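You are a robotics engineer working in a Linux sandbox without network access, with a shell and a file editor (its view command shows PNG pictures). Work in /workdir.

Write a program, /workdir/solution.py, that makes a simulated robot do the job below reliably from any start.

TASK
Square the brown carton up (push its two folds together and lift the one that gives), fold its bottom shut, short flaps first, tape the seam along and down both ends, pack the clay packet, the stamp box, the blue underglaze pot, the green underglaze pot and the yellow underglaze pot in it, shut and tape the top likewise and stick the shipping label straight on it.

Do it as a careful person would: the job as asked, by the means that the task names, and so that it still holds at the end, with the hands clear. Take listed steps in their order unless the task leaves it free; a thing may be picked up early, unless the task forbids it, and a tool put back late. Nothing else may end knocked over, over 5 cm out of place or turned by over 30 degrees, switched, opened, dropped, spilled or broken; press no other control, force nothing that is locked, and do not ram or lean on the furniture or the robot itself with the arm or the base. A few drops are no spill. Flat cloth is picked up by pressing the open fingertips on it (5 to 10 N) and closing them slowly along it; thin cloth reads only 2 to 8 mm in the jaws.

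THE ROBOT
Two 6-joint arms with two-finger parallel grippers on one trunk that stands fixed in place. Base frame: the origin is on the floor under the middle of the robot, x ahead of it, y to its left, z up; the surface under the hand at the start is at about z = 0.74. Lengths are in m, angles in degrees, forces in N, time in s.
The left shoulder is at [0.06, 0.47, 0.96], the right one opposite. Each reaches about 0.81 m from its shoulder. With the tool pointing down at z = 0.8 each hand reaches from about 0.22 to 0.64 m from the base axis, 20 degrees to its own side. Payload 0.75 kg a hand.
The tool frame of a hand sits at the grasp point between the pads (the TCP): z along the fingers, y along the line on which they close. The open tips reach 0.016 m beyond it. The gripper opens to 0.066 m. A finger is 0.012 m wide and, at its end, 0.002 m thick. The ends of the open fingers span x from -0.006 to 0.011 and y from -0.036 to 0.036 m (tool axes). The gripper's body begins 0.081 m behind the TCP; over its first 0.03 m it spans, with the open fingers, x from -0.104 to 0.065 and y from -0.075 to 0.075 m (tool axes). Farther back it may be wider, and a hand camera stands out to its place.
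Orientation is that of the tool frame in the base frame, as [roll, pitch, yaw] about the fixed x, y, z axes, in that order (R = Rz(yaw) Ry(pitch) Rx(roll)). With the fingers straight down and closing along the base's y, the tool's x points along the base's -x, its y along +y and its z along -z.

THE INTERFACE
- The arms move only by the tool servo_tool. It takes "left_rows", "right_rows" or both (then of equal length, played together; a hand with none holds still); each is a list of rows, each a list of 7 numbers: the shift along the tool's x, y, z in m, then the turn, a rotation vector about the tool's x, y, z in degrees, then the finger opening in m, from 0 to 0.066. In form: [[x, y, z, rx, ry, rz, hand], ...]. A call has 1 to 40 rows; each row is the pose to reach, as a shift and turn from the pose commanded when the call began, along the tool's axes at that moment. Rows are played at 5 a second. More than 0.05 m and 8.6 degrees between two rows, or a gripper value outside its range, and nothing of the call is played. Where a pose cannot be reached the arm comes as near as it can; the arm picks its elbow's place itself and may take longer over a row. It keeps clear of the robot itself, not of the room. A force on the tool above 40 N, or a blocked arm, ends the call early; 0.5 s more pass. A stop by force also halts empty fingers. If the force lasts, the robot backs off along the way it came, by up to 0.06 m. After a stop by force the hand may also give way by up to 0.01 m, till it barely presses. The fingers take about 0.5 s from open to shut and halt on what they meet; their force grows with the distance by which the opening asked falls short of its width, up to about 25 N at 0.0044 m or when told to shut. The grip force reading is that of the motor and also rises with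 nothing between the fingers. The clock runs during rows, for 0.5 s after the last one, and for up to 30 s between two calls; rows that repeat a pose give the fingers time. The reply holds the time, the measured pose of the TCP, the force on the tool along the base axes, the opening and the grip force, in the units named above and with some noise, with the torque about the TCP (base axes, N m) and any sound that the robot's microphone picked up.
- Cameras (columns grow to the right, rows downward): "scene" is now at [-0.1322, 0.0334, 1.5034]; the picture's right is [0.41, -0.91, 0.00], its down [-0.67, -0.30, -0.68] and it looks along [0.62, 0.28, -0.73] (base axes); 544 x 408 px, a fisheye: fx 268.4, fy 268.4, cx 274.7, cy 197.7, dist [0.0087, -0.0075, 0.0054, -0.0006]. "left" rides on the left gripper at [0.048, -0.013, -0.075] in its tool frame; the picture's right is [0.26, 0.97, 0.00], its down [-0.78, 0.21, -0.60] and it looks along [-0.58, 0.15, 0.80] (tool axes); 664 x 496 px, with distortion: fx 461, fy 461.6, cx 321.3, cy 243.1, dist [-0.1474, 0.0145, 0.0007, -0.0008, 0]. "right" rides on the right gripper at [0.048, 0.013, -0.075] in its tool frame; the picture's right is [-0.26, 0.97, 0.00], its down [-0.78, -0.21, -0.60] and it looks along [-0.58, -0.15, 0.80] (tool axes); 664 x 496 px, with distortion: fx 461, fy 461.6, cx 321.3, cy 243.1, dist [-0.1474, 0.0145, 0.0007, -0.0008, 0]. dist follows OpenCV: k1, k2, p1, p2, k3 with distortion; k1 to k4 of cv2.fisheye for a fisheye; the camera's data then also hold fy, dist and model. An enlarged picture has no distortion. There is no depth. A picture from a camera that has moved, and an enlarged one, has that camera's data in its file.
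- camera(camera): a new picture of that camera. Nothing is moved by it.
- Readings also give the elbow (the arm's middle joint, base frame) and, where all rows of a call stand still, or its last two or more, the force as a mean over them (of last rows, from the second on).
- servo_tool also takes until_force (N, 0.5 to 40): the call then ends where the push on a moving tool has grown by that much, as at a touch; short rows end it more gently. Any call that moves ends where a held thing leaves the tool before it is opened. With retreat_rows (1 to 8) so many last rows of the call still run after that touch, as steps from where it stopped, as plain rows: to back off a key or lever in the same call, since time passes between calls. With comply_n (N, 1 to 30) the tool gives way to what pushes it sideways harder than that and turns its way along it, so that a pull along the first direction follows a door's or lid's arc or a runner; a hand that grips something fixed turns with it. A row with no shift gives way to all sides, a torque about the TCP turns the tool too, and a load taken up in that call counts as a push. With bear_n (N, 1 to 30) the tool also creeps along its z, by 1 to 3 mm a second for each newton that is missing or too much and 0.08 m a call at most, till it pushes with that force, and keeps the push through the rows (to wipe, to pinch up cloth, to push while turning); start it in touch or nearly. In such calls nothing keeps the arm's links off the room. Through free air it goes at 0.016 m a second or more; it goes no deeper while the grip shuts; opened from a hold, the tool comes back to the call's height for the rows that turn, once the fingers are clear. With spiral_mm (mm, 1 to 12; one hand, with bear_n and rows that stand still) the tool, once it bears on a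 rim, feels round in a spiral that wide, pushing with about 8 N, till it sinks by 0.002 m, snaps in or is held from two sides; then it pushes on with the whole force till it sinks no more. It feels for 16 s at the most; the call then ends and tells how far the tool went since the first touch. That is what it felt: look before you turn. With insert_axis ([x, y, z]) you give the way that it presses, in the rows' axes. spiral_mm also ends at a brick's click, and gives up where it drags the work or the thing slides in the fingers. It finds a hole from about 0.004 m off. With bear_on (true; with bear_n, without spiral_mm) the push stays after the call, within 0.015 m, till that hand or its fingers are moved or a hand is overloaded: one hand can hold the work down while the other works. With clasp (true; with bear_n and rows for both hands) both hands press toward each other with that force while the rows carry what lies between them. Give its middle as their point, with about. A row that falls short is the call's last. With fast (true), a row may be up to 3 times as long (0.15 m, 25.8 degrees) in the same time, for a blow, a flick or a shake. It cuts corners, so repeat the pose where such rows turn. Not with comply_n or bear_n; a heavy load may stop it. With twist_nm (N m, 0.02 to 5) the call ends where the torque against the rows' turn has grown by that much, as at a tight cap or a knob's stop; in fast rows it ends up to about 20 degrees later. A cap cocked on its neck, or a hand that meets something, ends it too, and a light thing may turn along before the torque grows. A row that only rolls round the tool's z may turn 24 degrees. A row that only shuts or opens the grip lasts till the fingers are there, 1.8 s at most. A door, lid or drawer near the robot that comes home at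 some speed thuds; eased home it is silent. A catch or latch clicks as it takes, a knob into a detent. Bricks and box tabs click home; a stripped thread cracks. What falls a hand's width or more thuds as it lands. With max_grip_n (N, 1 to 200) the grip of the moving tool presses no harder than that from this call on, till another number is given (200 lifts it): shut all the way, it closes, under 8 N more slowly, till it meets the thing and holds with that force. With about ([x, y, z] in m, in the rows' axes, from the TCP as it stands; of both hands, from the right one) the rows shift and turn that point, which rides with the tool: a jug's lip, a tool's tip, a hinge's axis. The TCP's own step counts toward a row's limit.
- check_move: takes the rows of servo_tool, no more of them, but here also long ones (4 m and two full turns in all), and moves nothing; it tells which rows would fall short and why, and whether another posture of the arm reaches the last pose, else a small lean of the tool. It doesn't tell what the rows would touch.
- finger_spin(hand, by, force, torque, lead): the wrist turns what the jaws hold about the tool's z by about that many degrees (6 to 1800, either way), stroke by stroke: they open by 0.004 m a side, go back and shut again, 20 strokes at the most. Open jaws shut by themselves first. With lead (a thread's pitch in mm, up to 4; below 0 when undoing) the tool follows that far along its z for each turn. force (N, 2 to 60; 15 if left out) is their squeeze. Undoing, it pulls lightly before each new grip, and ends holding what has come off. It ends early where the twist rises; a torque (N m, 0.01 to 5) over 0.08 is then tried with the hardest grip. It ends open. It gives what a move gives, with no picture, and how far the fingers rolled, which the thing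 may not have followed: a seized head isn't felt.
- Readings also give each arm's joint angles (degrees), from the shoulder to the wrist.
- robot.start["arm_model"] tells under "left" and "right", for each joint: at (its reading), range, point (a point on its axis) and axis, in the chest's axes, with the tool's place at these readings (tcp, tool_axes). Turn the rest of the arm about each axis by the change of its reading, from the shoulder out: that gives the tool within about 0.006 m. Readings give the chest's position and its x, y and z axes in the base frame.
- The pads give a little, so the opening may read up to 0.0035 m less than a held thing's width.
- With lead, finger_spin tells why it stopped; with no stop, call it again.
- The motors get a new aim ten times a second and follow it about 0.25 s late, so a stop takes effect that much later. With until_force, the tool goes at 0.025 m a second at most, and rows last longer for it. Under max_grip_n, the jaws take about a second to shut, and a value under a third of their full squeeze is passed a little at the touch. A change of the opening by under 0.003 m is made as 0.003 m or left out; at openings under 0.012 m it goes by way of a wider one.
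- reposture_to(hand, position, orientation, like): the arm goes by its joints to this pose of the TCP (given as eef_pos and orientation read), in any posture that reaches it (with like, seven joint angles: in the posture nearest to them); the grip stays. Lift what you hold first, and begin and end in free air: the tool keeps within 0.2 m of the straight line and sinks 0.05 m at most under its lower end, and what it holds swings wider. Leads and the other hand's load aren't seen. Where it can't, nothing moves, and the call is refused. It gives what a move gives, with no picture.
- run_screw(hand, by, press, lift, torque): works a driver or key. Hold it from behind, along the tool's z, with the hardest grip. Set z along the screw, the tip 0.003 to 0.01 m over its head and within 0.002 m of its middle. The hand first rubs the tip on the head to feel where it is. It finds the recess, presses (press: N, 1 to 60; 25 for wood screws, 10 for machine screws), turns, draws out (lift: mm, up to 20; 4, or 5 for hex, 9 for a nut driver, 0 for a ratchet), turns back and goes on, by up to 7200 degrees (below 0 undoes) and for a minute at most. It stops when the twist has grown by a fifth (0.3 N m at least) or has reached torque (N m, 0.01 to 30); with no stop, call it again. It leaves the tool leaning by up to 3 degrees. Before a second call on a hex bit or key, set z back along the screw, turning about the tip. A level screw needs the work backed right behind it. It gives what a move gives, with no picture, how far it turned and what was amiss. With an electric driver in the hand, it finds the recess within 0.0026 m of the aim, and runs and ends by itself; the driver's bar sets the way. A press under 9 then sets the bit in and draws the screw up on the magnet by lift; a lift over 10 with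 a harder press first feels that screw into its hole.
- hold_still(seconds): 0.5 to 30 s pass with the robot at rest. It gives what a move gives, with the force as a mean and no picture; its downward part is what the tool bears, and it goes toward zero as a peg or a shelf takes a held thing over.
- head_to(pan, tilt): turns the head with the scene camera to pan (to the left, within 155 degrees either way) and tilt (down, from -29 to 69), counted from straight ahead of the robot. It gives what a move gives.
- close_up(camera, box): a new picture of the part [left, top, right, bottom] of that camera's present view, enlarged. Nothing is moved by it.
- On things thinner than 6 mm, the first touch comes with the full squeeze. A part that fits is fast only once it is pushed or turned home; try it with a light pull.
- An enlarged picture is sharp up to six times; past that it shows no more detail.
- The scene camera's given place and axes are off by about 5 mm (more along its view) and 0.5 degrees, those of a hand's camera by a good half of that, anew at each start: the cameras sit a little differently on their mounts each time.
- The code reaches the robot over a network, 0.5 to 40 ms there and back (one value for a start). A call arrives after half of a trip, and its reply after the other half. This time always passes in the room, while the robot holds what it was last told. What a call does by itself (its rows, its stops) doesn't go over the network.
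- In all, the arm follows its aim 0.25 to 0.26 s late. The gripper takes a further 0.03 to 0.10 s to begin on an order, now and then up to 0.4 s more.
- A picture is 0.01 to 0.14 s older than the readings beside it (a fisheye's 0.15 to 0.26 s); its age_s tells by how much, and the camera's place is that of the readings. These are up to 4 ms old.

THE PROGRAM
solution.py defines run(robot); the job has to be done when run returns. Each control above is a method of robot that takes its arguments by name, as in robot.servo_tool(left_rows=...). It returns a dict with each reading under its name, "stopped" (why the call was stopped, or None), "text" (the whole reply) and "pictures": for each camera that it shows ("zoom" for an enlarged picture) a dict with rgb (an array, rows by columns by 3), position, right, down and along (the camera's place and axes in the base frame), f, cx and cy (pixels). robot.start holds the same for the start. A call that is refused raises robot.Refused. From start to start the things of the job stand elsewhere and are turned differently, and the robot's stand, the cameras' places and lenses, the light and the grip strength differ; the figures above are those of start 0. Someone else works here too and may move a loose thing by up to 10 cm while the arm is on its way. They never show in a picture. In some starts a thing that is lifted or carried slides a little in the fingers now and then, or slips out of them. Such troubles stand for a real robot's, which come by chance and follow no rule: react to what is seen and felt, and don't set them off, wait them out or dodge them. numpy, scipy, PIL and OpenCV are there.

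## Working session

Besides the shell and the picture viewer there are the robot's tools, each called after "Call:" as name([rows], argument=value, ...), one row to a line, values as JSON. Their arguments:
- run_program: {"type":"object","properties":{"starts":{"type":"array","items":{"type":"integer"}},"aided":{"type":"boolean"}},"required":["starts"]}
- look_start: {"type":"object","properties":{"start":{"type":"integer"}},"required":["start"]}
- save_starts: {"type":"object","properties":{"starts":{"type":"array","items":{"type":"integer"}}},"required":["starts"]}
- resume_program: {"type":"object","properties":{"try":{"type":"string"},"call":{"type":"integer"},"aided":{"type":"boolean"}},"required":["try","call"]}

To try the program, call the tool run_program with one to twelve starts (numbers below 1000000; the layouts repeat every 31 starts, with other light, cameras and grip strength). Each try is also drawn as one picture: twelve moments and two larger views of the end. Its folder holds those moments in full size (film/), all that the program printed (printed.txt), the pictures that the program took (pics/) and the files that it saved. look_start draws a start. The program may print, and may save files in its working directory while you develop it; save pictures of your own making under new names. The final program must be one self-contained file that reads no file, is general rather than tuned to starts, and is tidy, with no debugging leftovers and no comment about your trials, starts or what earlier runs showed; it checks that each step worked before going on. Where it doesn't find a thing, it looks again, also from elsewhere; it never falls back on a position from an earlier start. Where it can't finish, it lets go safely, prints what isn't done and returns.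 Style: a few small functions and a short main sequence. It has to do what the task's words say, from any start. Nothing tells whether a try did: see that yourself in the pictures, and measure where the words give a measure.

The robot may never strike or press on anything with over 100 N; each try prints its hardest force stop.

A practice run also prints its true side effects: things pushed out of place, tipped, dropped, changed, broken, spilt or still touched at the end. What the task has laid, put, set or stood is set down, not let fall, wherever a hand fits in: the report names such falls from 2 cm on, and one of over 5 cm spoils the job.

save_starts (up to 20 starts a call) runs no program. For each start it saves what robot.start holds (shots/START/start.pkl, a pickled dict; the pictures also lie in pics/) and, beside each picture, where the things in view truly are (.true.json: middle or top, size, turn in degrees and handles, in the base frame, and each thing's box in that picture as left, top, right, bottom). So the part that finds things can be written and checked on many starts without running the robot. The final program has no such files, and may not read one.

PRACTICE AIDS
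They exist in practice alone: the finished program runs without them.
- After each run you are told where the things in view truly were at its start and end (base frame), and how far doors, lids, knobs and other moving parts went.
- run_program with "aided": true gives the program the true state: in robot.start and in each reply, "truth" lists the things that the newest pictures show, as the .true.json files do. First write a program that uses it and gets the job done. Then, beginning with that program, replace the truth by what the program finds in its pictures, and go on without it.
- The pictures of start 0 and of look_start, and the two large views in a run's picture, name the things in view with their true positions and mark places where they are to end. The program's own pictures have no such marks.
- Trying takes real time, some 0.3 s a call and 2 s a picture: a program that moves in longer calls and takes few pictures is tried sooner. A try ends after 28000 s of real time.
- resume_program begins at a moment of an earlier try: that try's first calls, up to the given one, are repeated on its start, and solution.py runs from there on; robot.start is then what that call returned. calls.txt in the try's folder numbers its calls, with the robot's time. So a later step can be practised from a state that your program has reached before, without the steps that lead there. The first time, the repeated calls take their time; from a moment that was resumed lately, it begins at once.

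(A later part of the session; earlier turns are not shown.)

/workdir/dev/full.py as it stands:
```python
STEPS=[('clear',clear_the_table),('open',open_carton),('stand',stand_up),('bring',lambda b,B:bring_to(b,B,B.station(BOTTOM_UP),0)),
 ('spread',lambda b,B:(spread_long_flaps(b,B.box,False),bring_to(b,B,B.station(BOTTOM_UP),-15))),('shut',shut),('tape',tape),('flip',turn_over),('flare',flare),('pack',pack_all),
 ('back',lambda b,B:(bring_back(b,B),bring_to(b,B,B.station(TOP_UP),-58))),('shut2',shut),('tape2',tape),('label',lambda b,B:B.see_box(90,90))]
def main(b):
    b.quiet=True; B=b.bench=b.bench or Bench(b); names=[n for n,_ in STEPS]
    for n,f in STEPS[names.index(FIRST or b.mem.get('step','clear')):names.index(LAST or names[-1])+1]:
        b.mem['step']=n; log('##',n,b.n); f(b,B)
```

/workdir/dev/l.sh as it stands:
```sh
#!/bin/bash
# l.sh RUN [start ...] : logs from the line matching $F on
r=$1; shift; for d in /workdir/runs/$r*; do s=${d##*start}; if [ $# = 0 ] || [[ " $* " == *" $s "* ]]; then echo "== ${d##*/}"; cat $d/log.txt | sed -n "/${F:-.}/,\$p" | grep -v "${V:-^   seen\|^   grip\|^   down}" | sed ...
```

```bash
cd /workdir; W=400 V='score\|ray' dev/l.sh 094 | sed 's/l:112,-8,-60//;s/tape>roll_tape>//;s/roll_tape>//'; Q=1 dev/l.sh 094 | grep -o '^[-0-9,]* [0-9]*\|q [-0-9,]*' | paste -s | cut -c1-10
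```

```text
== 094_start7
191 seen -96,40,49 held -13,0,-9 -1,13,-1
-110,50 110 d 168,27,-985 tool h -9,-3,-21 piv 15 tw 2 yaw 132.0 91 14,27,41,34,82,-20 w 217
193 seen -110,17,51 held -14,0,-4 -1,14,-1
-110,50 110 d 171,-3,-985 tool h -9,-4,-21 piv 14 tw 2 yaw 136.0 90 14,26,44,34,83,-21 w 217
-155,40 115 d 250,36,-967 tool h -8,-3,-21 piv 14 tw 2 yaw 131.0 92 6,33,36,41,87,-24 w 217
-155,-42 132 d 531,7,-847 tool h -9,-2,-22 piv 15 tw 2 yaw 136.0 90 0,50,34,54,89,-28 w 217
   ! 197 go heard: rip
-128,-40 132,11 d 463,-17,-886 tool h -9,3,-22 piv 15 tw -5 yaw 138.0 88 3,42,49,54,83,-29 w 235
   ! 198 go heard: rip
-128,-5 128,11 d 404,-34,-915 tool h -8,2,-22 piv 15 tw -5 yaw 140.0 88 5,39,46,50,86,-24 w 235
-128,8 122,4 d 316,46,-947 tool h -5,1,-21 piv 18 tw -4 yaw 130.0 91 7,34,47,46,84,-24 w 225
-120,30 116,1 d 241,59,-968 tool h -5,-1,-21 piv 18 tw -1 yaw 127.0 93 9,29,47,40,83,-24 w 220
-88,26 108 d 92,70,-993 tool h -5,-1,-20 piv 19 tw 0 yaw 121.0 94 17,18,60,32,74,-24 w 217
   ! 202 go heard: rip
-88,12 105,1,11 d 127,93,-987 tool h -4,-5,-21 piv 20 tw 5 yaw 121.0 95 19,15,65,29,70,-26 w 225
203 seen -82,10,12 held -13,1,-5 -1,19,-4
   ! 204 go heard: rip
-60,12 96,1,11 d -47,29,-999 tool h -4,-7,-21 piv 20 tw 6 yaw 128.0 91 31,12,64,11,70,-15 w 225
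   ! 205 go heard: rip
-10,12 82,1,11 d -392,12,-920 tool h -3,-6,-21 piv 20 tw 1 yaw -40.0 91 52,9,67,-15,69,3 w 217
207 seen -36,-2,12 held -13,1,-8 0,20,1
   ! 208 go heard: rip, rip
40,12 64,1,11 d -642,-25,-765 tool h -5,-4,-20 piv 19 tw -4 yaw -45.0 90 71,19,58,-35,80,17 w 222
   ! 210 go heard: rip, rip
75,12 46,1,11 d -849,-30,-524 tool h -4,-3,-20 piv 19 tw -5 yaw -45.0 91 85,37,40,-52,93,19 w 225
97,12 36,0,9 d -913,-84,-388 tool h -8,-3,-18 piv 12 tw -4 yaw -49.0 90 92,43,40,-62,95,21 w 225
108,16 32,0,2 d -925,-40,-371 tool h -7,-5,-16 piv 11 tw 0 yaw -46.0 90 95,45,38,-66,96,18 w 217
134,16 28 d -948,27,-316 tool h -6,-5,-16 piv 11 tw 1 yaw -41.0 91 99,48,38,-69,96,17 w 217
136,0 26 d -958,34,-285 tool h -5,-5,-17 piv 12 tw 1 yaw -41.0 91 99,50,39,-70,95,19 w 217
   ! 217 go heard: snap, rip
127,-2 26,-9 d -932,-3,-359 tool h -6,-8,-17 piv 12 tw 7 yaw -44.0 89 98,51,37,-70,96,16 w 232
   ! 218 go heard: rip
127,-42 26,-9 d -935,-25,-347 tool h -6,-9,-16 piv 11 tw 7 yaw -45.0 89 97,54,39,-70,95,20 w 232
   ! 219 go heard: snap
127,-42 45,-7 d -770,-147,-611 tool h -8,-10,-17 piv 11 tw 7 yaw -55.0 84 90,45,38,-54,93,20 w 232
127,-42 60,-5 d -577,-142,-799 tool h -8,-10,-18 piv 11 tw 6 yaw -62.0 83 83,31,51,-42,84,24 w 232
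170,-40 60 d -595,-23,-802 tool h -5,-10,-19 piv 17 tw 4 yaw -47.0 87 87,38,38,-42,90,24 w 225
170,70 75 d -361,79,-931 tool h -4,-11,-20 piv 18 tw 5 yaw -23.0 93 81,23,40,-32,87,20 w 225
 	191 	-11
```

```bash
cd /workdir && ls dev && wc -l dev/p?_*.py dev/dbg.py dev/full.py && cat dev/p0_base.py
```

```text
all.py
b.sh
dbg.py
e1.py
e10.py
e11.py
e12.py
e13.py
e14.py
e15.py
e16.py
e17.py
e18.py
e19.py
e2.py
e20.py
e21.py
e22.py
e3.py
e4.py
e5.py
e6.py
e7.py
e8.py
e9.py
f.sh
full.py
gunlib.py
k.sh
l.sh
lib.py
m.py
mock.py
mockx.py
old
p0_base.py
p1_sight.py
p2_flat.py
p2_moves.py
p3_flaps.py
p4_tape.py
p5_items.py
x10.py
x10_ok.py
  346 dev/p0_base.py
  450 dev/p1_sight.py
  158 dev/p2_flat.py
   92 dev/p2_moves.py
  123 dev/p3_flaps.py
  150 dev/p4_tape.py
  185 dev/p5_items.py
  133 dev/dbg.py
    7 dev/full.py
 1644 total
from collections import namedtuple
from functools import partial
from itertools import chain, product

import cv2
import numpy as np
from scipy.optimize import least_squares
from scipy.spatial.transform import Rotation

TABLE = 0.74
X, Y, Z = np.eye(3)
ZERO = np.zeros(3)


class Failure(Exception):
    """A step did not work."""


# ---------------------------------------------------------------- geometry

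def vec(*values):
    return np.array(values, float)


def norm(v):
    return float(np.linalg.norm(v))


def unit(v):
    return np.asarray(v, float) / norm(v)


def cos(degrees):
    return np.cos(np.radians(degrees))


def sin(degrees):
    return np.sin(np.radians(degrees))


def wrap(degrees, period=360):
    return (degrees + period / 2) % period - period / 2


def heading(degrees):
    return X * cos(degrees) + Y * sin(degrees)


def azimuth(v):
    return float(np.degrees(np.arctan2(v[1], v[0])))


def level(p, z=0.0):
    return vec(p[0], p[1], z)


def turned(rotvec):
    return Rotation.from_rotvec(rotvec, degrees=True).as_matrix()


def rot(axis, degrees):
    return turned(unit(axis) * degrees)


def rotvec(R):
    return Rotation.from_matrix(R).as_rotvec(degrees=True)


def frame(z, y=None, x=None):
    """Tool axes with the fingers along z, and y or x as near as can be to the one given."""
    z = unit(z)
    y = unit(np.cross(z, x) if y is None else y - np.dot(y, z) * z)
    return np.column_stack([np.cross(y, z), y, z])


def sloped(direction, degrees):
    """A level direction, tipped down."""
    return direction * cos(degrees) - Z * sin(degrees)


DOWN = frame(-Z, Y)


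# ---------------------------------------------------------------- arms

UPPER_ARM, FOREARM, HAND, BEND = 0.3058, 0.3, 0.1997, 11.27
TIP, OPEN, REACH = 0.016, 0.066, 0.58
JOINT_RANGE = np.array([[-172, 172], [-100, 68], [5, 175], [-172, 172], [-102, 124], [-172, 172]])
STIFFNESS = vec(75, 230, 160, 100, 170, 12)
FRICTION = vec(0.25, 0.5, 0.38, 0.14, 0.12, 0.38)
SAG = vec(0, 0.4, 0.1, 0, 0, 0)

# A waypoint: place, axes, opening, and the force that the hand is to exert. None keeps what was.
Way = namedtuple('Way', 'p R grip push', defaults=(None,) * 4)


class Arm:
    """The readings, the aim and the kinematics of one arm."""

    def __init__(self, side, reply):
        self.side, self.sign = side, 1 if side == 'left' else -1
        self.shoulder = vec(0.06, 0.47 * self.sign, 0.96)
        self.hold(0, ZERO, ZERO)
        self.read(reply)
        self.aim_here(min(self.width, OPEN))

    def read(self, reply):
        key = self.side + '_'
        if key + 'eef_pos' in reply:
            self.p = np.array(reply[key + 'eef_pos'])
            self.R = Rotation.from_euler('xyz', reply[key + 'orientation'], degrees=True).as_matrix()
            self.force = np.array(reply[key + 'contact_force'])
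            self.width = reply[key + 'width']
            self.q = np.array(reply[key + 'joint angles'])[[0, 1, 3, 4, 5, 6]]

    def hold(self, weight, middle, lever):
        """The weight in the hand, its middle and the point that pushes (tool axes)."""
        self.weight, self.middle, self.lever = weight, middle, lever

    def aim_here(self, grip):
        self.goal = Way(self.p, self.R, grip, ZERO)
        self.command = (self.p, self.R)
        self.goal_q, self.slack = self.q, np.zeros(6)

    def chain(self, q):
        """The tool's place and axes, the joints' axes and a point on each."""
        base = rot(Z, -self.sign * q[0])
        elbow = self.shoulder + base @ rot(Y, q[1] + BEND) @ Z * UPPER_ARM
        fore = base @ rot(Y, q[1] + q[2])
        wrist = elbow + fore @ Z * FOREARM
        roll = fore @ rot(Z, -self.sign * q[3])
        R = roll @ rot(Y, q[4]) @ rot(Z, -self.sign * q[5])
        axes = [-self.sign * Z, base @ Y, base @ Y, -self.sign * fore @ Z, roll @ Y, -self.sign * R @ Z]
        return wrist + R @ Z * HAND, R, np.array(axes), np.array([self.shoulder] * 2 + [elbow] + [wrist] * 3)

    def solve(self, p, R, near=None):
        """Joint angles for a pose (those nearest to near, else with the wrist bent down), or None."""
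        w = p - R @ Z * HAND - self.shoulder
        d = norm(w)
        if not 0.1 < d < UPPER_ARM + FOREARM - 0.003:
            return None
        lean = np.degrees(np.arctan2(norm(w[:2]), w[2]))
        upper = lean - np.degrees(np.arccos((UPPER_ARM ** 2 + d * d - FOREARM ** 2) / (2 * UPPER_ARM * d))) - BEND
        fore = lean + np.degrees(np.arccos((FOREARM ** 2 + d * d - UPPER_ARM ** 2) / (2 * FOREARM * d)))
        M = (rot(Z, azimuth(w)) @ rot(Y, fore)).T @ R
        found = []
        for s in (1, -1):
            q = vec(-self.sign * azimuth(w), upper, fore - upper, -self.sign * azimuth(s * M[:, 2]),
                    s * np.degrees(np.arccos(np.clip(M[2, 2], -1, 1))), -self.sign * azimuth(s * M[2] * (-1, 1, 1)))
            if np.all((q > JOINT_RANGE[:, 0]) & (q < JOINT_RANGE[:, 1])):
                found.append(q)
        if near is not None:
            found.sort(key=lambda q: norm(q - near))
        return found[0] if found else None

    def compensate(self, way):
        """The pose to command so that the soft joints come to rest at way and exert its push."""
        q = self.solve(way.p, way.R, self.goal_q)
        if q is None:
            return way.p, way.R
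        self.slack = np.clip(self.slack + (q - self.goal_q) * 4, -FRICTION, FRICTION)
        self.goal_q = q
        _, _, axes, points = self.chain(q)
        torque = sum(np.sum(axes * np.cross(way.p + way.R @ at - points, force), axis=1)
                     for at, force in ((self.lever, way.push), (self.middle, Z * self.weight)))
        return self.chain(q + self.slack - SAG + np.degrees(torque / STIFFNESS))[:2]

    def trim(self, gain=0.8):
        """Take what the free arm misses its goal by as an offset of the command."""
        p, R = self.command
        self.command = (p + gain * (self.p - self.goal.p), turned(gain * rotvec(self.R @ self.goal.R.T)) @ R)

    def tip(self):
        return self.p + self.R @ Z * TIP

    def reaches(self, way):
        """Whether the arm gets there at ease, with its wrist bent down."""
        if not 0.2 < norm(way.p - way.R @ Z * HAND - self.shoulder) < 0.594:
            return False
        q = self.solve(way.p, way.R)
        return q is not None and q[1] < 66.5 and 15 < q[4] < 118 and abs(q[5]) < 150

    def touch(self, point, R, grip=None, push=None):
        """The waypoint with the fingertips at point; the hand leans from R as far as its reach needs."""
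        axis = np.cross(R @ Z, point - self.shoulder)
        for lean in range(45):
            leant = rot(axis, lean) @ R
            wrist = point - leant @ Z * (HAND + TIP) - self.shoulder
            if norm(wrist) < REACH + min(0, 0.15 * (wrist[2] + 0.03)):
                break
        return Way(point - leant @ Z * TIP, leant, grip, push)


def between(a, b, t):
    return Way(a.p + (b.p - a.p) * t, turned(rotvec(b.R @ a.R.T) * t) @ a.R, b.grip, a.push + (b.push - a.push) * t)


def at_tip(point, R, grip=None, push=None, across=0.0):
    """The waypoint that puts the fingertips (or the point across from their middle) at point."""
    return Way(point - R @ vec(0, across, TIP), R, grip, push)


class Robot:
    """Both arms and the cameras."""

    def __init__(self, api):
        self.api = api
        self.left, self.right = Arm('left', api.start), Arm('right', api.start)
        self.arms = (self.left, self.right)
        self.scene, self.correction, self.heard = None, None, []

    def call(self, name, **arguments):
        reply = getattr(self.api, name)(**arguments)
        for arm in self.arms:
            arm.read(reply)
        self.heard += [sound for line in reply['text'].splitlines() if line.startswith('heard:') for sound in line[6:].replace(',', ' ').split()]
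        return reply

    def move(self, paths, speed=0.08, turn=30, **options):
        """Play {arm: waypoints} together, waypoint by waypoint. False if the arms were stopped."""
        paths = {arm: [path] if isinstance(path, Way) else list(path) for arm, path in paths.items()}
        steps, last = [], {arm: arm.goal for arm in paths}
        for i in range(max(map(len, paths.values()))):
            ends = {arm: Way(*(old if new is None else new for new, old in zip(path[min(i, len(path) - 1)], last[arm])))
                    for arm, path in paths.items()}
            seconds = max(max(norm(ends[a].p - last[a].p) / speed, norm(rotvec(ends[a].R @ last[a].R.T)) / turn,
                              norm(ends[a].push - last[a].push) / 15) for a in paths)
            count = max(1, int(np.ceil(seconds * 5 - 1e-6)))
            steps += [{a: between(last[a], ends[a], (k + 1) / count) for a in paths} for k in range(count)]
            last = ends
        while steps:
            part, steps = steps[:34], steps[34:]
            stopped = self.play(part, options)
            if stopped and ('held thing' not in stopped or any(arm.weight for arm in paths)):
                return False
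            if stopped:
                steps = part[np.argmin([sum(norm(step[arm].p - arm.p) for arm in paths) for step in part]) + 1:] + steps
        return True

    def play(self, steps, options):
        tracks = {arm: [(*arm.compensate(step[arm]), step[arm].grip) for step in steps] for arm in steps[0]}
        gap = max(max(norm(t[0][0] - a.command[0]) / 0.045, norm(rotvec(t[0][1] @ a.command[1].T)) / 8)
                  for a, t in tracks.items())
        rows = {}
        for arm, track in tracks.items():
            p0, R0 = arm.command
            first = [(*between(Way(p0, R0, 0, ZERO), Way(*track[0][:2], 0, ZERO), k / np.ceil(gap))[:2], track[0][2])
                     for k in range(1, int(np.ceil(gap)))]
            rows[arm.side + '_rows'] = [[*map(float, R0.T @ (p - p0)), *map(float, rotvec(R0.T @ R)), float(grip)]
                                        for p, R, grip in first + track]
        reply = self.call('servo_tool', **rows, **options)
        for arm, track in tracks.items():
            arm.goal, arm.command = steps[-1][arm], track[-1][:2]
            if reply['stopped']:
                arm.aim_here(arm.goal.grip)
        return reply['stopped']

    def fly(self, paths, speed=0.17, turn=36):
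        """A move through free air."""
        if not self.move(paths, speed, turn):
            raise Failure('an arm met something on its way')
        for arm in paths:
            arm.trim()

    def swing(self, goals, speed=0.17):
        """Go to {arm: waypoint} by the joints."""
        ends = {arm: arm.solve(way.p, way.R) for arm, way in goals.items()}
        if any(q is None for q in ends.values()):
            raise Failure('a pose is out of reach')
        poses = {arm: [arm.chain(arm.goal_q + (q - arm.goal_q) * t)[:2] for t in np.linspace(0, 1, 201)]
                 for arm, q in ends.items()}
        pace = np.max([[max(norm(b[0] - a[0]) / speed, norm(rotvec(b[1] @ a[1].T)) / 36) for a, b in zip(ps, ps[1:])]
                       for ps in poses.values()], axis=0).cumsum()
        marks = np.searchsorted(pace, np.linspace(0, pace[-1], int(pace[-1] * 5.5) + 2)[1:] - 1e-9) + 1
        self.fly({arm: [Way(*ps[k], goals[arm].grip, goals[arm].push) for k in marks] for arm, ps in poses.items()},
                 speed * 1.1, 39)

    def look(self, pan=-8, tilt=52):
        """Turn the head, and check its camera on the base plate."""
        self.call('head_to', pan=pan, tilt=tilt)
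        picture = self.call('camera', camera='scene')['pictures']['scene']
        self.correction = calibration(picture)
        self.scene = corrected(picture, *self.correction)

    def picture(self, arm):
        return corrected(self.call('camera', camera=arm.side)['pictures'][arm.side], gains=self.correction[2])

    def zoom(self, point, radius):
        """An enlarged picture from the head's camera of what lies within radius of point."""
        u, v = project(self.scene, point)[0]
        half = radius / norm(point - self.scene['position']) * self.scene['f']
        height, width = self.scene['rgb'].shape[:2]
        box = [max(0, u - half), max(0, v - half), min(width - 1, u + half), min(height - 1, v + half)]
        return corrected(self.call('close_up', camera='scene', box=[int(b) for b in box])['pictures']['zoom'], *self.correction)

    def rest(self, *arms):
        """Take these arms up and out of the way."""
        goals = {arm: Way(vec(0.3, 0.47 * arm.sign, 1.08), DOWN, OPEN, ZERO) for arm in arms}
        if all(norm(arm.goal.p - way.p) < 0.001 for arm, way in goals.items()):
            return
        low = [arm for arm in arms if arm.goal.p[2] < 1.0]
        if low:
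            self.fly({arm: arm.touch(level(arm.tip(), min(1.02, arm.p[2] + 0.12)), arm.goal.R, None, ZERO) for arm in low})
        self.swing(goals)

    def find(self, name, finder, point, radius, free=()):
        """What finder makes of a picture round point; failing that, with the free arms away and the head turned."""
        for attempt in range(3):
            if attempt:
                if free:
                    self.rest(*free)
                self.look(-8 + 12 * (-1) ** attempt, 52 + 2 * attempt)
            found = finder(self.zoom(point, radius + 0.05 * attempt))
            if found:
                return found
        raise Failure(f'the {name} is not to be seen')


# ---------------------------------------------------------------- cameras

def lens(picture):
    matrix = np.array([[picture['f'], 0, picture['cx']], [0, picture.get('fy', picture['f']), picture['cy']], [0, 0, 1]])
    axes = np.array([picture['right'], picture['down'], picture['along']], float)
    return matrix, np.array(picture.get('dist', np.zeros(5)), float), axes


def project(picture, points):
    matrix, dist, axes = lens(picture)
    q = (np.reshape(points, (-1, 3)) - picture['position']) @ axes.T
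    flat = q[:, :2] / np.maximum(q[:, 2:], 1e-3)
    if picture.get('model') == 'fisheye':
        return cv2.fisheye.distortPoints(flat[:, None], matrix, dist)[:, 0]
    r2 = np.minimum(np.sum(flat ** 2, axis=1, keepdims=True), 2)
    return flat * (1 + dist[0] * r2 + dist[1] * r2 ** 2) * matrix.diagonal()[:2] + matrix[:2, 2]


def rays(picture, pixels):
    matrix, dist, axes = lens(picture)
    undistort = cv2.fisheye.undistortPoints if picture.get('model') == 'fisheye' else cv2.undistortPoints
    flat = undistort(np.array(pixels, float).reshape(-1, 1, 2), matrix, dist)[:, 0]
    return flat @ axes[:2] + axes[2]


def on_level(picture, pixels, z):
    d = rays(picture, pixels)
    return picture['position'] + d * ((z - picture['position'][2]) / d[:, 2:])
```

```bash
cd /workdir && cat dev/p4_tape.py && cat dev/full.py && cat dev/dbg.py && cat dev/e22.py && cat dev/f.sh dev/b.sh dev/l.sh
```

```text
# ---------------------------------------------------------------- the tape gun

NOSE, GUN_MIDDLE = vec(0.247, 0, -0.029), vec(0.11, 0.01, 0)
PIVOT = 36
GUN_GRIP = Way(vec(0.035, 0, -0.002), frame(sloped(X, 90 - PIVOT), x=X))


def with_gun(point, place, axes, grip=0, push=None, held=GUN_GRIP):
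    """The waypoint that brings that point of the gun to place."""
    return Way(place + axes @ (held.p - point), axes @ held.R, grip, push)


def on_its_nose(handle, yaw, tilt, grip=0, push=None):
    """The gun tipped up from where it lies. Up to PIVOT it turns between the fingers of the upright hand."""
    way = with_gun(NOSE, handle + rot(Z, yaw) @ NOSE, rot(Z, yaw) @ rot(Y, tilt), grip, push)
    return way._replace(R=rot(Z, yaw) @ rot(Y, max(tilt, PIVOT)) @ GUN_GRIP.R)


def tipping_place(arm, gun):
    """Where, drawn back and turned as little as can be, the wrist can tip the gun up."""
    for change, back in sorted(product(range(-20, 21), np.arange(0, 0.17, 0.02)), key=lambda pair: abs(pair[0]) + 150 * pair[1]):
        place = Place(gun.p - heading(gun.yaw) * back, gun.yaw + change)
        ways = [on_its_nose(gun.p, place.yaw, 0), on_its_nose(*place[:2], 0), on_its_nose(*place[:2], PIVOT), raised(place)]
        joints = [arm.solve(*way[:2]) for way in ways]
        if all(q is not None and q[2] > 32 and q[4] > 0 and abs(q[5]) < 170 and abs(q[5] - joints[0][5]) < 90 for q in joints):
            return place
    raise Failure('the tape gun is out of reach')


def raised(place):
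    way = on_its_nose(*place[:2], 50)
    return way._replace(p=way.p + Z * 0.08 - heading(place.yaw) * 0.03, push=ZERO)


def gun_aloft(box):
    return with_gun(GUN_GRIP.p, vec(0.4, -0.4, 1.14), rot(Z, azimuth(box.t) + 90) @ rot(Y, 55))


def take_gun(bot, gun, place, box):
    right = bot.right
    way = on_its_nose(gun.p, place.yaw, 0, 0.05)
    bot.swing({right: right.touch(way.p + Z * 0.12, way.R, 0.05)})
    bot.fly({right: way._replace(p=way.p + Z * 0.04)})
    bot.fly({right: way}, 0.06)
    bot.move({right: [Way(grip=0)] * 7}, max_grip_n=12)
    log('   gun grip', right)
    bot.move({right: [on_its_nose(*place[:2], tilt, 0, Z * 2.5) for tilt in (1, 12, 24, PIVOT)]}, 0.06)
    bot.move({right: [Way()] * 4}, max_grip_n=200)
    right.hold(4.5, *(GUN_GRIP.R.T @ (point - GUN_GRIP.p) for point in (GUN_MIDDLE, ROLLER)))
    bot.fly({right: raised(place)}, 0.1)
    bot.swing({right: gun_aloft(box)})


def put_gun_back(bot, gun, place, box):
    right = bot.right
    bot.fly({right: gun_aloft(box)})
    bot.swing({right: raised(place)})
    bot.move({right: on_its_nose(*place[:2], PIVOT, 0, -Z * 2)}, 0.06)
    right.hold(0, ZERO, ZERO)
    bot.move({right: [on_its_nose(*place[:2], tilt, 0, -Z * 2) for tilt in (PIVOT, PIVOT, PIVOT, 24, 12, 0, 0)]
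              + [on_its_nose(gun.p, place.yaw, 0, 0, ZERO)]}, 0.06, max_grip_n=12)
    bot.move({right: [Way(grip=0.05)] * 3}, max_grip_n=200)
    bot.fly({right: right.touch(right.goal.p + Z * 0.12, right.goal.R)})


class Roller:
    """Steers the gun's roller in the carton's axes: along the seam, across it and up."""

    def __init__(self, bot, box):
        self.bot, self.arm, self.top = bot, bot.right, box.top
        self.axes = np.column_stack([box.t, box.s, Z])
        self.held, self.drift, self.last = GUN_GRIP, 0.0, None

    def felt(self):
        return (self.arm.p + self.arm.R @ self.arm.lever - self.top) @ self.axes

    def way(self, along, up, pitch, ahead=0, down=0):
        """The handle is raised by pitch from the way that the gun rolls. Where the arm's reach needs it, the gun leans or is less pitched."""
        t, s, _ = self.axes.T
        for ease in np.linspace(0, 1, 60):
            angle = np.interp(ease, (0.3, 1), (pitch, 80))
            axes = frame(-s, x=-t * cos(angle) - Z * sin(angle)) @ rot(Y, min(12, 40 * ease))
            way = with_gun(ROLLER, self.top + self.axes @ (along, -self.drift, up), axes, 0, t * ahead - Z * down, self.held)
            if norm(way.p - way.R @ Z * HAND - self.arm.shoulder) < 0.592:
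                break
        return way

    def go(self, *poses, speed=0.045):
        """Roll through these poses; what the arm then misses the seam by is made up for in the next ones."""
        for pose in poses:
            if not self.bot.move({self.arm: [self.way(*pose)]}, speed):
                raise Failure('the tape gun is stuck')
            rep(self.bot, Box(self.top, *self.axes.T[:2]), mm(pose[:2]) + ' ' + ii(pose[2:]))
        self.drift += 0.8 * self.felt()[1]

    def see(self, on_top):
        """Measure how the gun really hangs from the hand; on the carton's top, the roller's height is known."""
        arm, held = self.arm, self.held
        axes = arm.R @ held.R.T
        origin = arm.p - axes @ held.p
        origin, axes = self.bot.find('tape gun', lambda picture: find_held_gun(picture, origin, axes, held.p), origin + axes @ X * 0.16, 0.135)
        if on_top:
            ray = origin + axes @ ROLLER - self.bot.scene['position']
            log('   ray', mm([(self.top[2] + 0.012 - (origin + axes @ ROLLER)[2])]))
            origin = origin + ray * (self.top[2] + 0.012 - (origin + axes @ ROLLER)[2]) / ray[2]
        self.held = Way(axes.T @ (arm.p - origin), axes.T @ arm.R)
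        arm.lever = self.held.R.T @ (ROLLER - self.held.p)
        log(self.bot.n, 'seen', mm(self.felt()), 'held', mm(self.held.p - GUN_GRIP.p), ii(rotvec(GUN_GRIP.R @ self.held.R.T)))


def roll_tape(bot, box):
    """Up the far end, along the seam and down the near end, the left hand keeping the carton shut and in place."""
    left, right = bot.arms
    roller = Roller(bot, box)
    bot.fly({right: roller.way(-0.1, 0.06, 110)}, 0.12)
    for _ in range(2):
        roller.see(False)
        roller.go((-0.11, 0.05, 110))
    roller.go((-0.155, 0.04, 115), (-0.155, -0.042, 132), speed=0.1)
    roller.go((-0.128, -0.04, 132, 11))
    roller.go((-0.128, -0.005, 128, 11), (-0.128, 0.008, 122, 4), (-0.12, 0.03, 116, 1), (-0.088, 0.026, 108), (-0.088, 0.012, 105, 1, 11))
    roller.see(True)
    roller.go((-0.06, 0.012, 96, 1, 11))
    roller.go((-0.01, 0.012, 82, 1, 11))
    slant = frame(sloped(rot(Z, -39) @ -box.t, 50), x=-X)
    bot.fly({left: [Way(push=ZERO), Way(left.goal.p + Z * 0.03 + box.t * 0.02), Way(left.goal.p + Z * 0.05 + box.t * 0.06 + box.s * 0.12),
                    left.touch(box.top + box.s * 0.16 + Z * 0.05, slant, 0)]})
    roller.see(True)
    roller.go((0.04, 0.012, 64, 1, 11)); bot.zoom(box.top + Z * .08, .15)
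    roller.go((0.075, 0.012, 46, 1, 11))
    spot = box.top - box.t * 0.02 + box.s * 0.02
    bot.fly({left: left.touch(spot + Z * 0.04, slant)})
    bot.move({left: left.touch(spot + Z * 0.003, slant, 0, -Z * 12)}, 0.04)
    roller.go((0.097, 0.012, 36, 0, 9), (0.108, 0.016, 32, 0, 2), (0.134, 0.016, 28), (0.136, 0, 26), (0.127, -0.002, 26, -9), (0.127, -0.042, 26, -9))
    roller.go((0.127, -0.042, 45, -7), (0.127, -0.042, 60, -5))
    roller.go((0.17, -0.04, 60), (0.17, 0.07, 75), speed=0.1)
    bot.fly({left: [Way(push=ZERO), Way(left.goal.p + Z * 0.03), Way(left.goal.p + Z * 0.1 + Y * 0.15)]})


def tape(bot, bench):
    gun = bench.see_gun()
    place = tipping_place(bot.right, gun)
    log('   gun', mm(gun.p), round(gun.yaw), mm(place.p - gun.p), round(place.yaw - gun.yaw))
    take_gun(bot, gun, place, bench.box)
    bench.see_box(90, 90, free=())
    box = bench.box._replace(top=bench.box.top + Z * BOARD)
    roll_tape(bot, box)
    put_gun_back(bot, gun, place, box)
STEPS=[('clear',clear_the_table),('open',open_carton),('stand',stand_up),('bring',lambda b,B:bring_to(b,B,B.station(BOTTOM_UP),0)),
 ('spread',lambda b,B:(spread_long_flaps(b,B.box,False),bring_to(b,B,B.station(BOTTOM_UP),-15))),('shut',shut),('tape',tape),('flip',turn_over),('flare',flare),('pack',pack_all),
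 ('back',lambda b,B:(bring_back(b,B),bring_to(b,B,B.station(TOP_UP),-58))),('shut2',shut),('tape2',tape),('label',lambda b,B:B.see_box(90,90))]
def main(b):
    b.quiet=True; B=b.bench=b.bench or Bench(b); names=[n for n,_ in STEPS]
    for n,f in STEPS[names.index(FIRST or b.mem.get('step','clear')):names.index(LAST or names[-1])+1]:
        b.mem['step']=n; log('##',n,b.n); f(b,B)

# ---- DEV ONLY
import builtins, json, pickle
np.set_printoptions(precision=4, suppress=True, linewidth=200)
LOG = None
RESUME = None
CHECK = 0
def log(*a):
    global LOG
    if LOG is None: LOG = open('log.txt', 'w')
    builtins.print(*a, file=LOG, flush=True)
def where():
    import traceback; return '>'.join(f.name for f in traceback.extract_stack() if 'solution' in f.filename and f.name not in('run','main','play','move','call','where','<lambda>','<genexpr>'))
def mm(v): return ','.join(str(int(round(x * 1000))) for x in v)
def ii(v): return ','.join(str(int(round(x))) for x in v)
Arm.__str__ = lambda s: f"{s.side[0].upper()} p{mm(s.p)} e{mm(s.p-s.goal.p)} r{ii(rotvec(s.R@s.goal.R.T))} f{ii(s.force)} w{s.width*1000:.0f} q{ii(s.q)} |"
_Robot = Robot
class Robot(_Robot):
    tag = bench = None
    def snap(s, cam='scene'): return s.call('camera', camera=cam)['pictures'][cam]
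    def __init__(s, api):
        s.n = 0; s.last = api.start; s.quiet = False; s.mem = {}; s.heard = []
        if RESUME:
            s.api = api; st = pickle.loads(RESUME); s.n = st['n']; s.mem = st['mem']
            s.left, s.right = Arm.__new__(Arm), Arm.__new__(Arm); s.arms = (s.left, s.right)
            for a, k in zip(s.arms, ('left', 'right')): a.hold(0, ZERO, ZERO); a.__dict__.update(st[k]); a.goal = Way(*a.goal); a.goal_q = a.q
            s.scene = dict(st['scene'], rgb=np.zeros((408, 544, 3), np.uint8)); s.correction = st.get('correction', (ZERO, np.eye(3), np.ones(3, np.float32)))
            if st.get('bench'):
                s.bench = Bench.__new__(Bench); s.bench.__dict__.update(dict(tube=None, box=None)); s.bench.__dict__.update({k: ({'tube': Tube, 'box': Box}.get(k, Place)(*v) if isinstance(v, tuple) else {n: Place(*p) for n, p in v.items()} if isinstance(v, dict) else v) for k, v in st['bench'].items()}, bot=s)
        else: super().__init__(api)
        s.sf = open('state.pkl', 'wb'); s.tf = open('truth.pkl', 'wb')
    def save(s):
        st = dict(n=s.n, mem=s.mem, scene={k: v for k, v in (s.scene or {}).items() if k != 'rgb'}, correction=s.correction, bench=s.bench and {k: (tuple(v) if isinstance(v, tuple) else {n: tuple(p) for n, p in v.items()} if isinstance(v, dict) else v) for k, v in s.bench.__dict__.items() if k != 'bot'}, **{a.side: dict(a.__dict__, goal=tuple(a.goal)) for a in s.arms})
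        pickle.dump(st, s.sf); s.sf.flush()
    def call(s, name, **kw):
        if name == 'servo_tool' and CHECK:
            t = s.api.check_move(**{k: v for k, v in kw.items() if k.endswith('rows')})['text']
            if 'short' in t.replace('no row falls short','') or CHECK>1: log('   ? ', s.n + 1, where(), t[:400].replace('\n',' '))
        s.save(); s.n += 1
        r = s.last = super().call(name, **kw)
        if name in ('camera', 'close_up'):
            for k, p in r['pictures'].items(): pickle.dump(dict(n=s.n, cam=k, tag=s.tag, truth=r.get('truth'), pic=dict(p, rgb=cv2.imencode('.png', p['rgb'])[1]), correction=s.correction, arms=[(a.p, a.R, a.width, a.q) for a in s.arms]), s.tf); s.tf.flush()
        if name == 'servo_tool':
            extra = [l for l in r['text'].split('\n') if l and not l.startswith(('t:', 'left', 'right', 'chest', 'head', 'stops so far', 'truth'))]
            if extra: log('   !', s.n, where(), *[e[:300] for e in extra])
        return r
    def play(s, steps, options):
        for a in steps[0]:
            q = a.goal_q
            for i, st in enumerate(steps):
                q2 = a.solve(st[a].p, st[a].R, q)
                if q2 is None: log('   ! no IK', s.n + 1, a.side, i, mm(st[a].p), 'd', round(norm(st[a].p - st[a].R @ Z * HAND - a.shoulder), 3), where()); break
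                if np.abs(q2 - q).max() > 40: log('   ! jump', s.n + 1, a.side, i, ii(q), ii(q2))
                q = q2
        ok = super().play(steps, options)
        if not s.quiet or ok: log(s.n, *steps[0])
        return ok
    def truth(s):
        t = s.last.get('truth') or []
        return {x['name']: x for x in t}
    def angles(s):
        T = s.truth()
        log('   T', ' '.join(sorted(''.join(w[0] for w in k.split()[2:4]) + '=' + str(round(t['now'])) for k, t in T.items() if 'now' in t)), *[(mm(t.get('centre', t.get('top'))), t.get('yaw'), t.get('tilt')) for k, t in T.items() if k in ('brown carton', 'brown carton inside')])
    def st(s, box, k=''):
        T = s.truth(); B = lambda p: mm([(np.array(p) - box.top) @ a for a in (box.t, box.s, Z)])
        log(k, *[n[0] + ':' + B(T['brown carton ' + n + ' wall']['centre']) for n in ('left', 'right') if 'brown carton ' + n + ' wall' in T], *[a.side[0].upper() + B(a.tip()) + ' e' + mm(a.p - a.goal.p) for a in s.arms],
            ' '.join(sorted(''.join(w[0] for w in k.split()[2:4]) + '=' + str(round(t['now'])) for k, t in T.items() if 'now' in t and 'back wall' not in k and 'right wall' not in k)))
    def gun(s):
        t = s.truth().get('red tape gun'); log('   G', t and {k: v for k, v in t.items() if k in ('centre', 'yaw', 'tilt', 'handles', 'foot_top_z')})
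    def parts(s, word='carton'):
        for k, t in s.truth().items():
            if word in k: log('   P', k, *[t[x] for x in ('centre', 'top', 'size', 'yaw', 'tilt', 'now', 'foot_top_z') if x in t])
def rep(b,box,k=''):
    R=b.right; g=b.truth().get('red tape gun'); T=b.truth()
    ang=' '.join(sorted(''.join(w[0] for w in n.split()[2:4])+'='+str(round(t['now'])) for n,t in T.items() if 'now' in t and 'back wall' not in n and 'right wall' not in n))
    B=lambda p:mm([(np.array(p)-box.top)@a for a in(box.t,box.s,Z)])
    if not g: return log(k,'no gun',ang)
    h=np.array(g['handles'][0]); d=unit(np.array(g['centre'])-h); G0=R.R@GUN_GRIP.R.T; gz=unit(np.cross(d,G0[:,1])); gx=cos(11)*d-sin(11)*np.cross(gz,d); gy=np.cross(gz,gx)
    log(k,'true',B(h+gx*ROLLER[0]+gy*ROLLER[1]),'be',round(np.degrees(np.arctan2(-gx[2],-gx@box.t))),'read',B(R.p+R.R@R.lever),'w',round(R.width*1e4),*[n[0]+':'+B(T['brown carton '+n+' wall']['centre']) for n in('left',) if 'brown carton '+n+' wall' in T],*[x for x in ang.split() if 5<int(x[3:])<87])
def loadpic(f):
    p = json.load(open(f[:-4] + '.json')); p['rgb'] = cv2.imread(f)[..., ::-1].copy()
    for k in ('position', 'right', 'down', 'along'): p[k] = np.array(p[k])
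    return p
def run(api):
    b = Robot(api)
    try: main(b)
    except Failure as e:
        import traceback; log('FAILURE', e, [(f.name, f.lineno) for f in traceback.extract_tb(e.__traceback__)][1:])
    finally: b.save()
def true_goods(b):
    b.snap(); out={}
    for k,t in b.truth().items():
        n=k.replace(' underglaze','')
        if n in GOODS: out[n]=Place(np.array(t['centre']),t['yaw'] if 'pot' not in n else 90)
    return out
def true_box(b,z=None,near=110):
    b.snap(); T=b.truth(); C=lambda n:T.get('brown carton'+n) and np.array(T['brown carton'+n]['centre'])
    f,k,l,r=C(''),C(' back wall'),C(' left wall'),C(' right wall')
    if f is not None and k is not None: c=(f+k)/2; az=azimuth(f-k)+90
    elif l is not None and r is not None: c=(l+r)/2; az=azimuth(l-r)
    else: log('   no walls',[n for n in T if 'carton' in n]); return Box(*b.mem['box'])
    box=box_at(level(c,z or c[2]+.052),near+wrap(az-near,180)); b.mem['box']=tuple(box); log('   box',mm(box.top),round(azimuth(box.t),1),'c',mm(c),*([round(azimuth(l-r)%180,1)] if l is not None and r is not None else [])); return box
def true_roller(b,box):
    b.snap(); R=b.right; g=b.truth().get('red tape gun')
    h=np.array(g['handles'][0]); d=unit(np.array(g['centre'])-h); G0=R.R@GUN_GRIP.R.T; gz=unit(np.cross(d,G0[:,1])); gx=cos(11)*d-sin(11)*np.cross(gz,d); gy=np.cross(gz,gx)
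    return (h+gx*ROLLER[0]+gy*ROLLER[1]-box.top)@np.column_stack([box.t,box.s,Z])

def _tube(b):
    T=b.truth(); t=T.get('brown carton'); a=[(x['now'] if 'back' not in k else 180-x['now']) for k,x in T.items() if k.endswith('wall') and 'now' in x]
    return t and a and Tube(level(t['centre'],TABLE),t['yaw'],a[0])
def _box(T,guess):
    C=lambda n:T.get('brown carton'+n) and np.array(T['brown carton'+n]['centre']); y=(T.get('brown carton') or T.get('brown carton inside') or {}).get('yaw')
    a=[(x['now'] if 'back' not in k else 180-x['now']) for k,x in T.items() if k.endswith('wall') and 'now' in x]
    if y is None or not a: return None
    up=1 if guess.top[2]>.9 else -1; u=heading(y); n=heading(y+90*up); v=heading(y+a[0]*up)
    cs=[c+d for c,d in((C(''),v*.075+n*.00175),(C(' back wall'),-v*.075-n*.00175),(C(' left wall'),u*.1117),(C(' right wall'),-u*.1117)) if c is not None]
    A=lambda v,near:v*np.sign(v@near)
    return Box(level(np.mean(cs,axis=0),guess.top[2]),A(u,guess.t),A(v,guess.s))
def see_tube(s,*a,f=Bench.see_tube):
    b=s.bot; b.tag=('tube',tuple(s.tube))
    try: x=f(s,*a)
    finally: b.tag=None
    t=_tube(b); log(b.n,'tube',mm(x.p),ii(x[1:]),*(['err',mm((x.p-t.p)[:2]),ii([x.yaw-t.yaw,x.angle-t.angle])] if t else [])); return x
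def see_box(s,long,short,*a,f=Bench.see_box,**k):
    b=s.bot; L=np.broadcast_to(long,2); b.tag=('box',tuple(s.box._replace(flaps=(L[0],short,L[1],short))))
    try: x=f(s,long,short,*a,**k)
    finally: b.tag=None
    t=_box(b.truth(),x); log(b.n,'box',mm(x.top),round(azimuth(x.t)),'skew',round(skew(x)),*(['err',mm((x.top-t.top)[:2]),ii([azimuth(x.t)-azimuth(t.t),skew(x)-skew(t)])] if t else []),ii(x.flaps),flapstr(b)); return x
def flapstr(b): return ' '.join(sorted(''.join(w[0] for w in k.split()[2:4])+'='+str(round(t['now'])) for k,t in b.truth().items() if 'now' in t and 'wall' not in k and abs(t['now'])>2))
Bench.see_tube=see_tube; Bench.see_box=see_box
def far_view(b,box):
    R=b.right; w=R.touch(box.top-box.t*.21+Z*.02,frame(sloped(box.t,80),x=-box.t),OPEN,ZERO)
    b.swing({R:R.touch(w.p+Z*.09,w.R,OPEN,ZERO)}); b.fly({R:w}); b.snap('right'); b.rest(*b.arms); b.zoom(box.top-Z*.04,.17)
def gp(b,box,k):
    g=b.truth().get('red tape gun'); A=np.column_stack([box.t,box.s,Z]); R=b.right
    h=np.array(g['handles'][0]); d=unit(np.array(g['centre'])-h); e=d@R.R
    log(k,'d',mm(d@A),'tool h',mm((h-R.p)@R.R),'piv',round(54-np.degrees(np.arctan2(e[0],e[2]))),'tw',round(np.degrees(np.arcsin(e[1]))+11),'yaw',g['yaw'],g.get('tilt'),'q',ii(R.q),'w',round(R.width*1e4))
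def main(b):
    global rep; rep=gp
    b.quiet=True; B=b.bench; box=B.box._replace(top=B.box.top+Z*BOARD)
    roll_tape(b,box)
#!/bin/bash
# f.sh [LAST] [RUNDIR CALL [FIRST]] : build the full sequence
cd /workdir; dev/b.sh full $2 $3; printf "\nFIRST='%s'; LAST='%s'\n" "$4" "${1/-/}" >> solution.py
#!/bin/bash
# b.sh NAME [RUN CALL]
cd /workdir; cat dev/p?_*.py dev/dbg.py > dev/all.py; cat dev/all.py dev/$1.py > solution.py
if [ -n "$2" ]; then python3 - "$2" "$3" <<'PY'
import sys,glob,pickle
sys.path.insert(0,'/workdir/dev')
d=sorted(glob.glob(f'/workdir/runs/{sys.argv[1]}*'))[0]
f=open(d+'/state.pkl','rb'); st=[]
while True:
    try: st.append(pickle.load(f))
    except EOFError: break
st=[x for x in st if x['n']==int(sys.argv[2])][-1]
open('/workdir/solution.py','a').write(f'\nRESUME = {pickle.dumps(st)!r}\n'); print(d)
PY
fi
python3 -m py_compile solution.py
#!/bin/bash
# l.sh RUN [start ...] : logs from the line matching $F on
r=$1; shift; for d in /workdir/runs/$r*; do s=${d##*start}; if [ $# = 0 ] || [[ " $* " == *" $s "* ]]; then echo "== ${d##*/}"; cat $d/log.txt | sed -n "/${F:-.}/,\$p" | grep -v "${V:-^   seen\|^   grip\|^   down}" | sed 's/ [a-z][bt]=-\?0\b//g; s/(the readings.*//; s/; the commanded pose.*//; s/np.float64//g' | if [ -n "$Q" ]; then cat; else sed 's/ q[-0-9,]*//g'; fi | cut -c1-${W:-200} | head -${N:-200}; tail -5 $d/printed.txt; fi; done
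```

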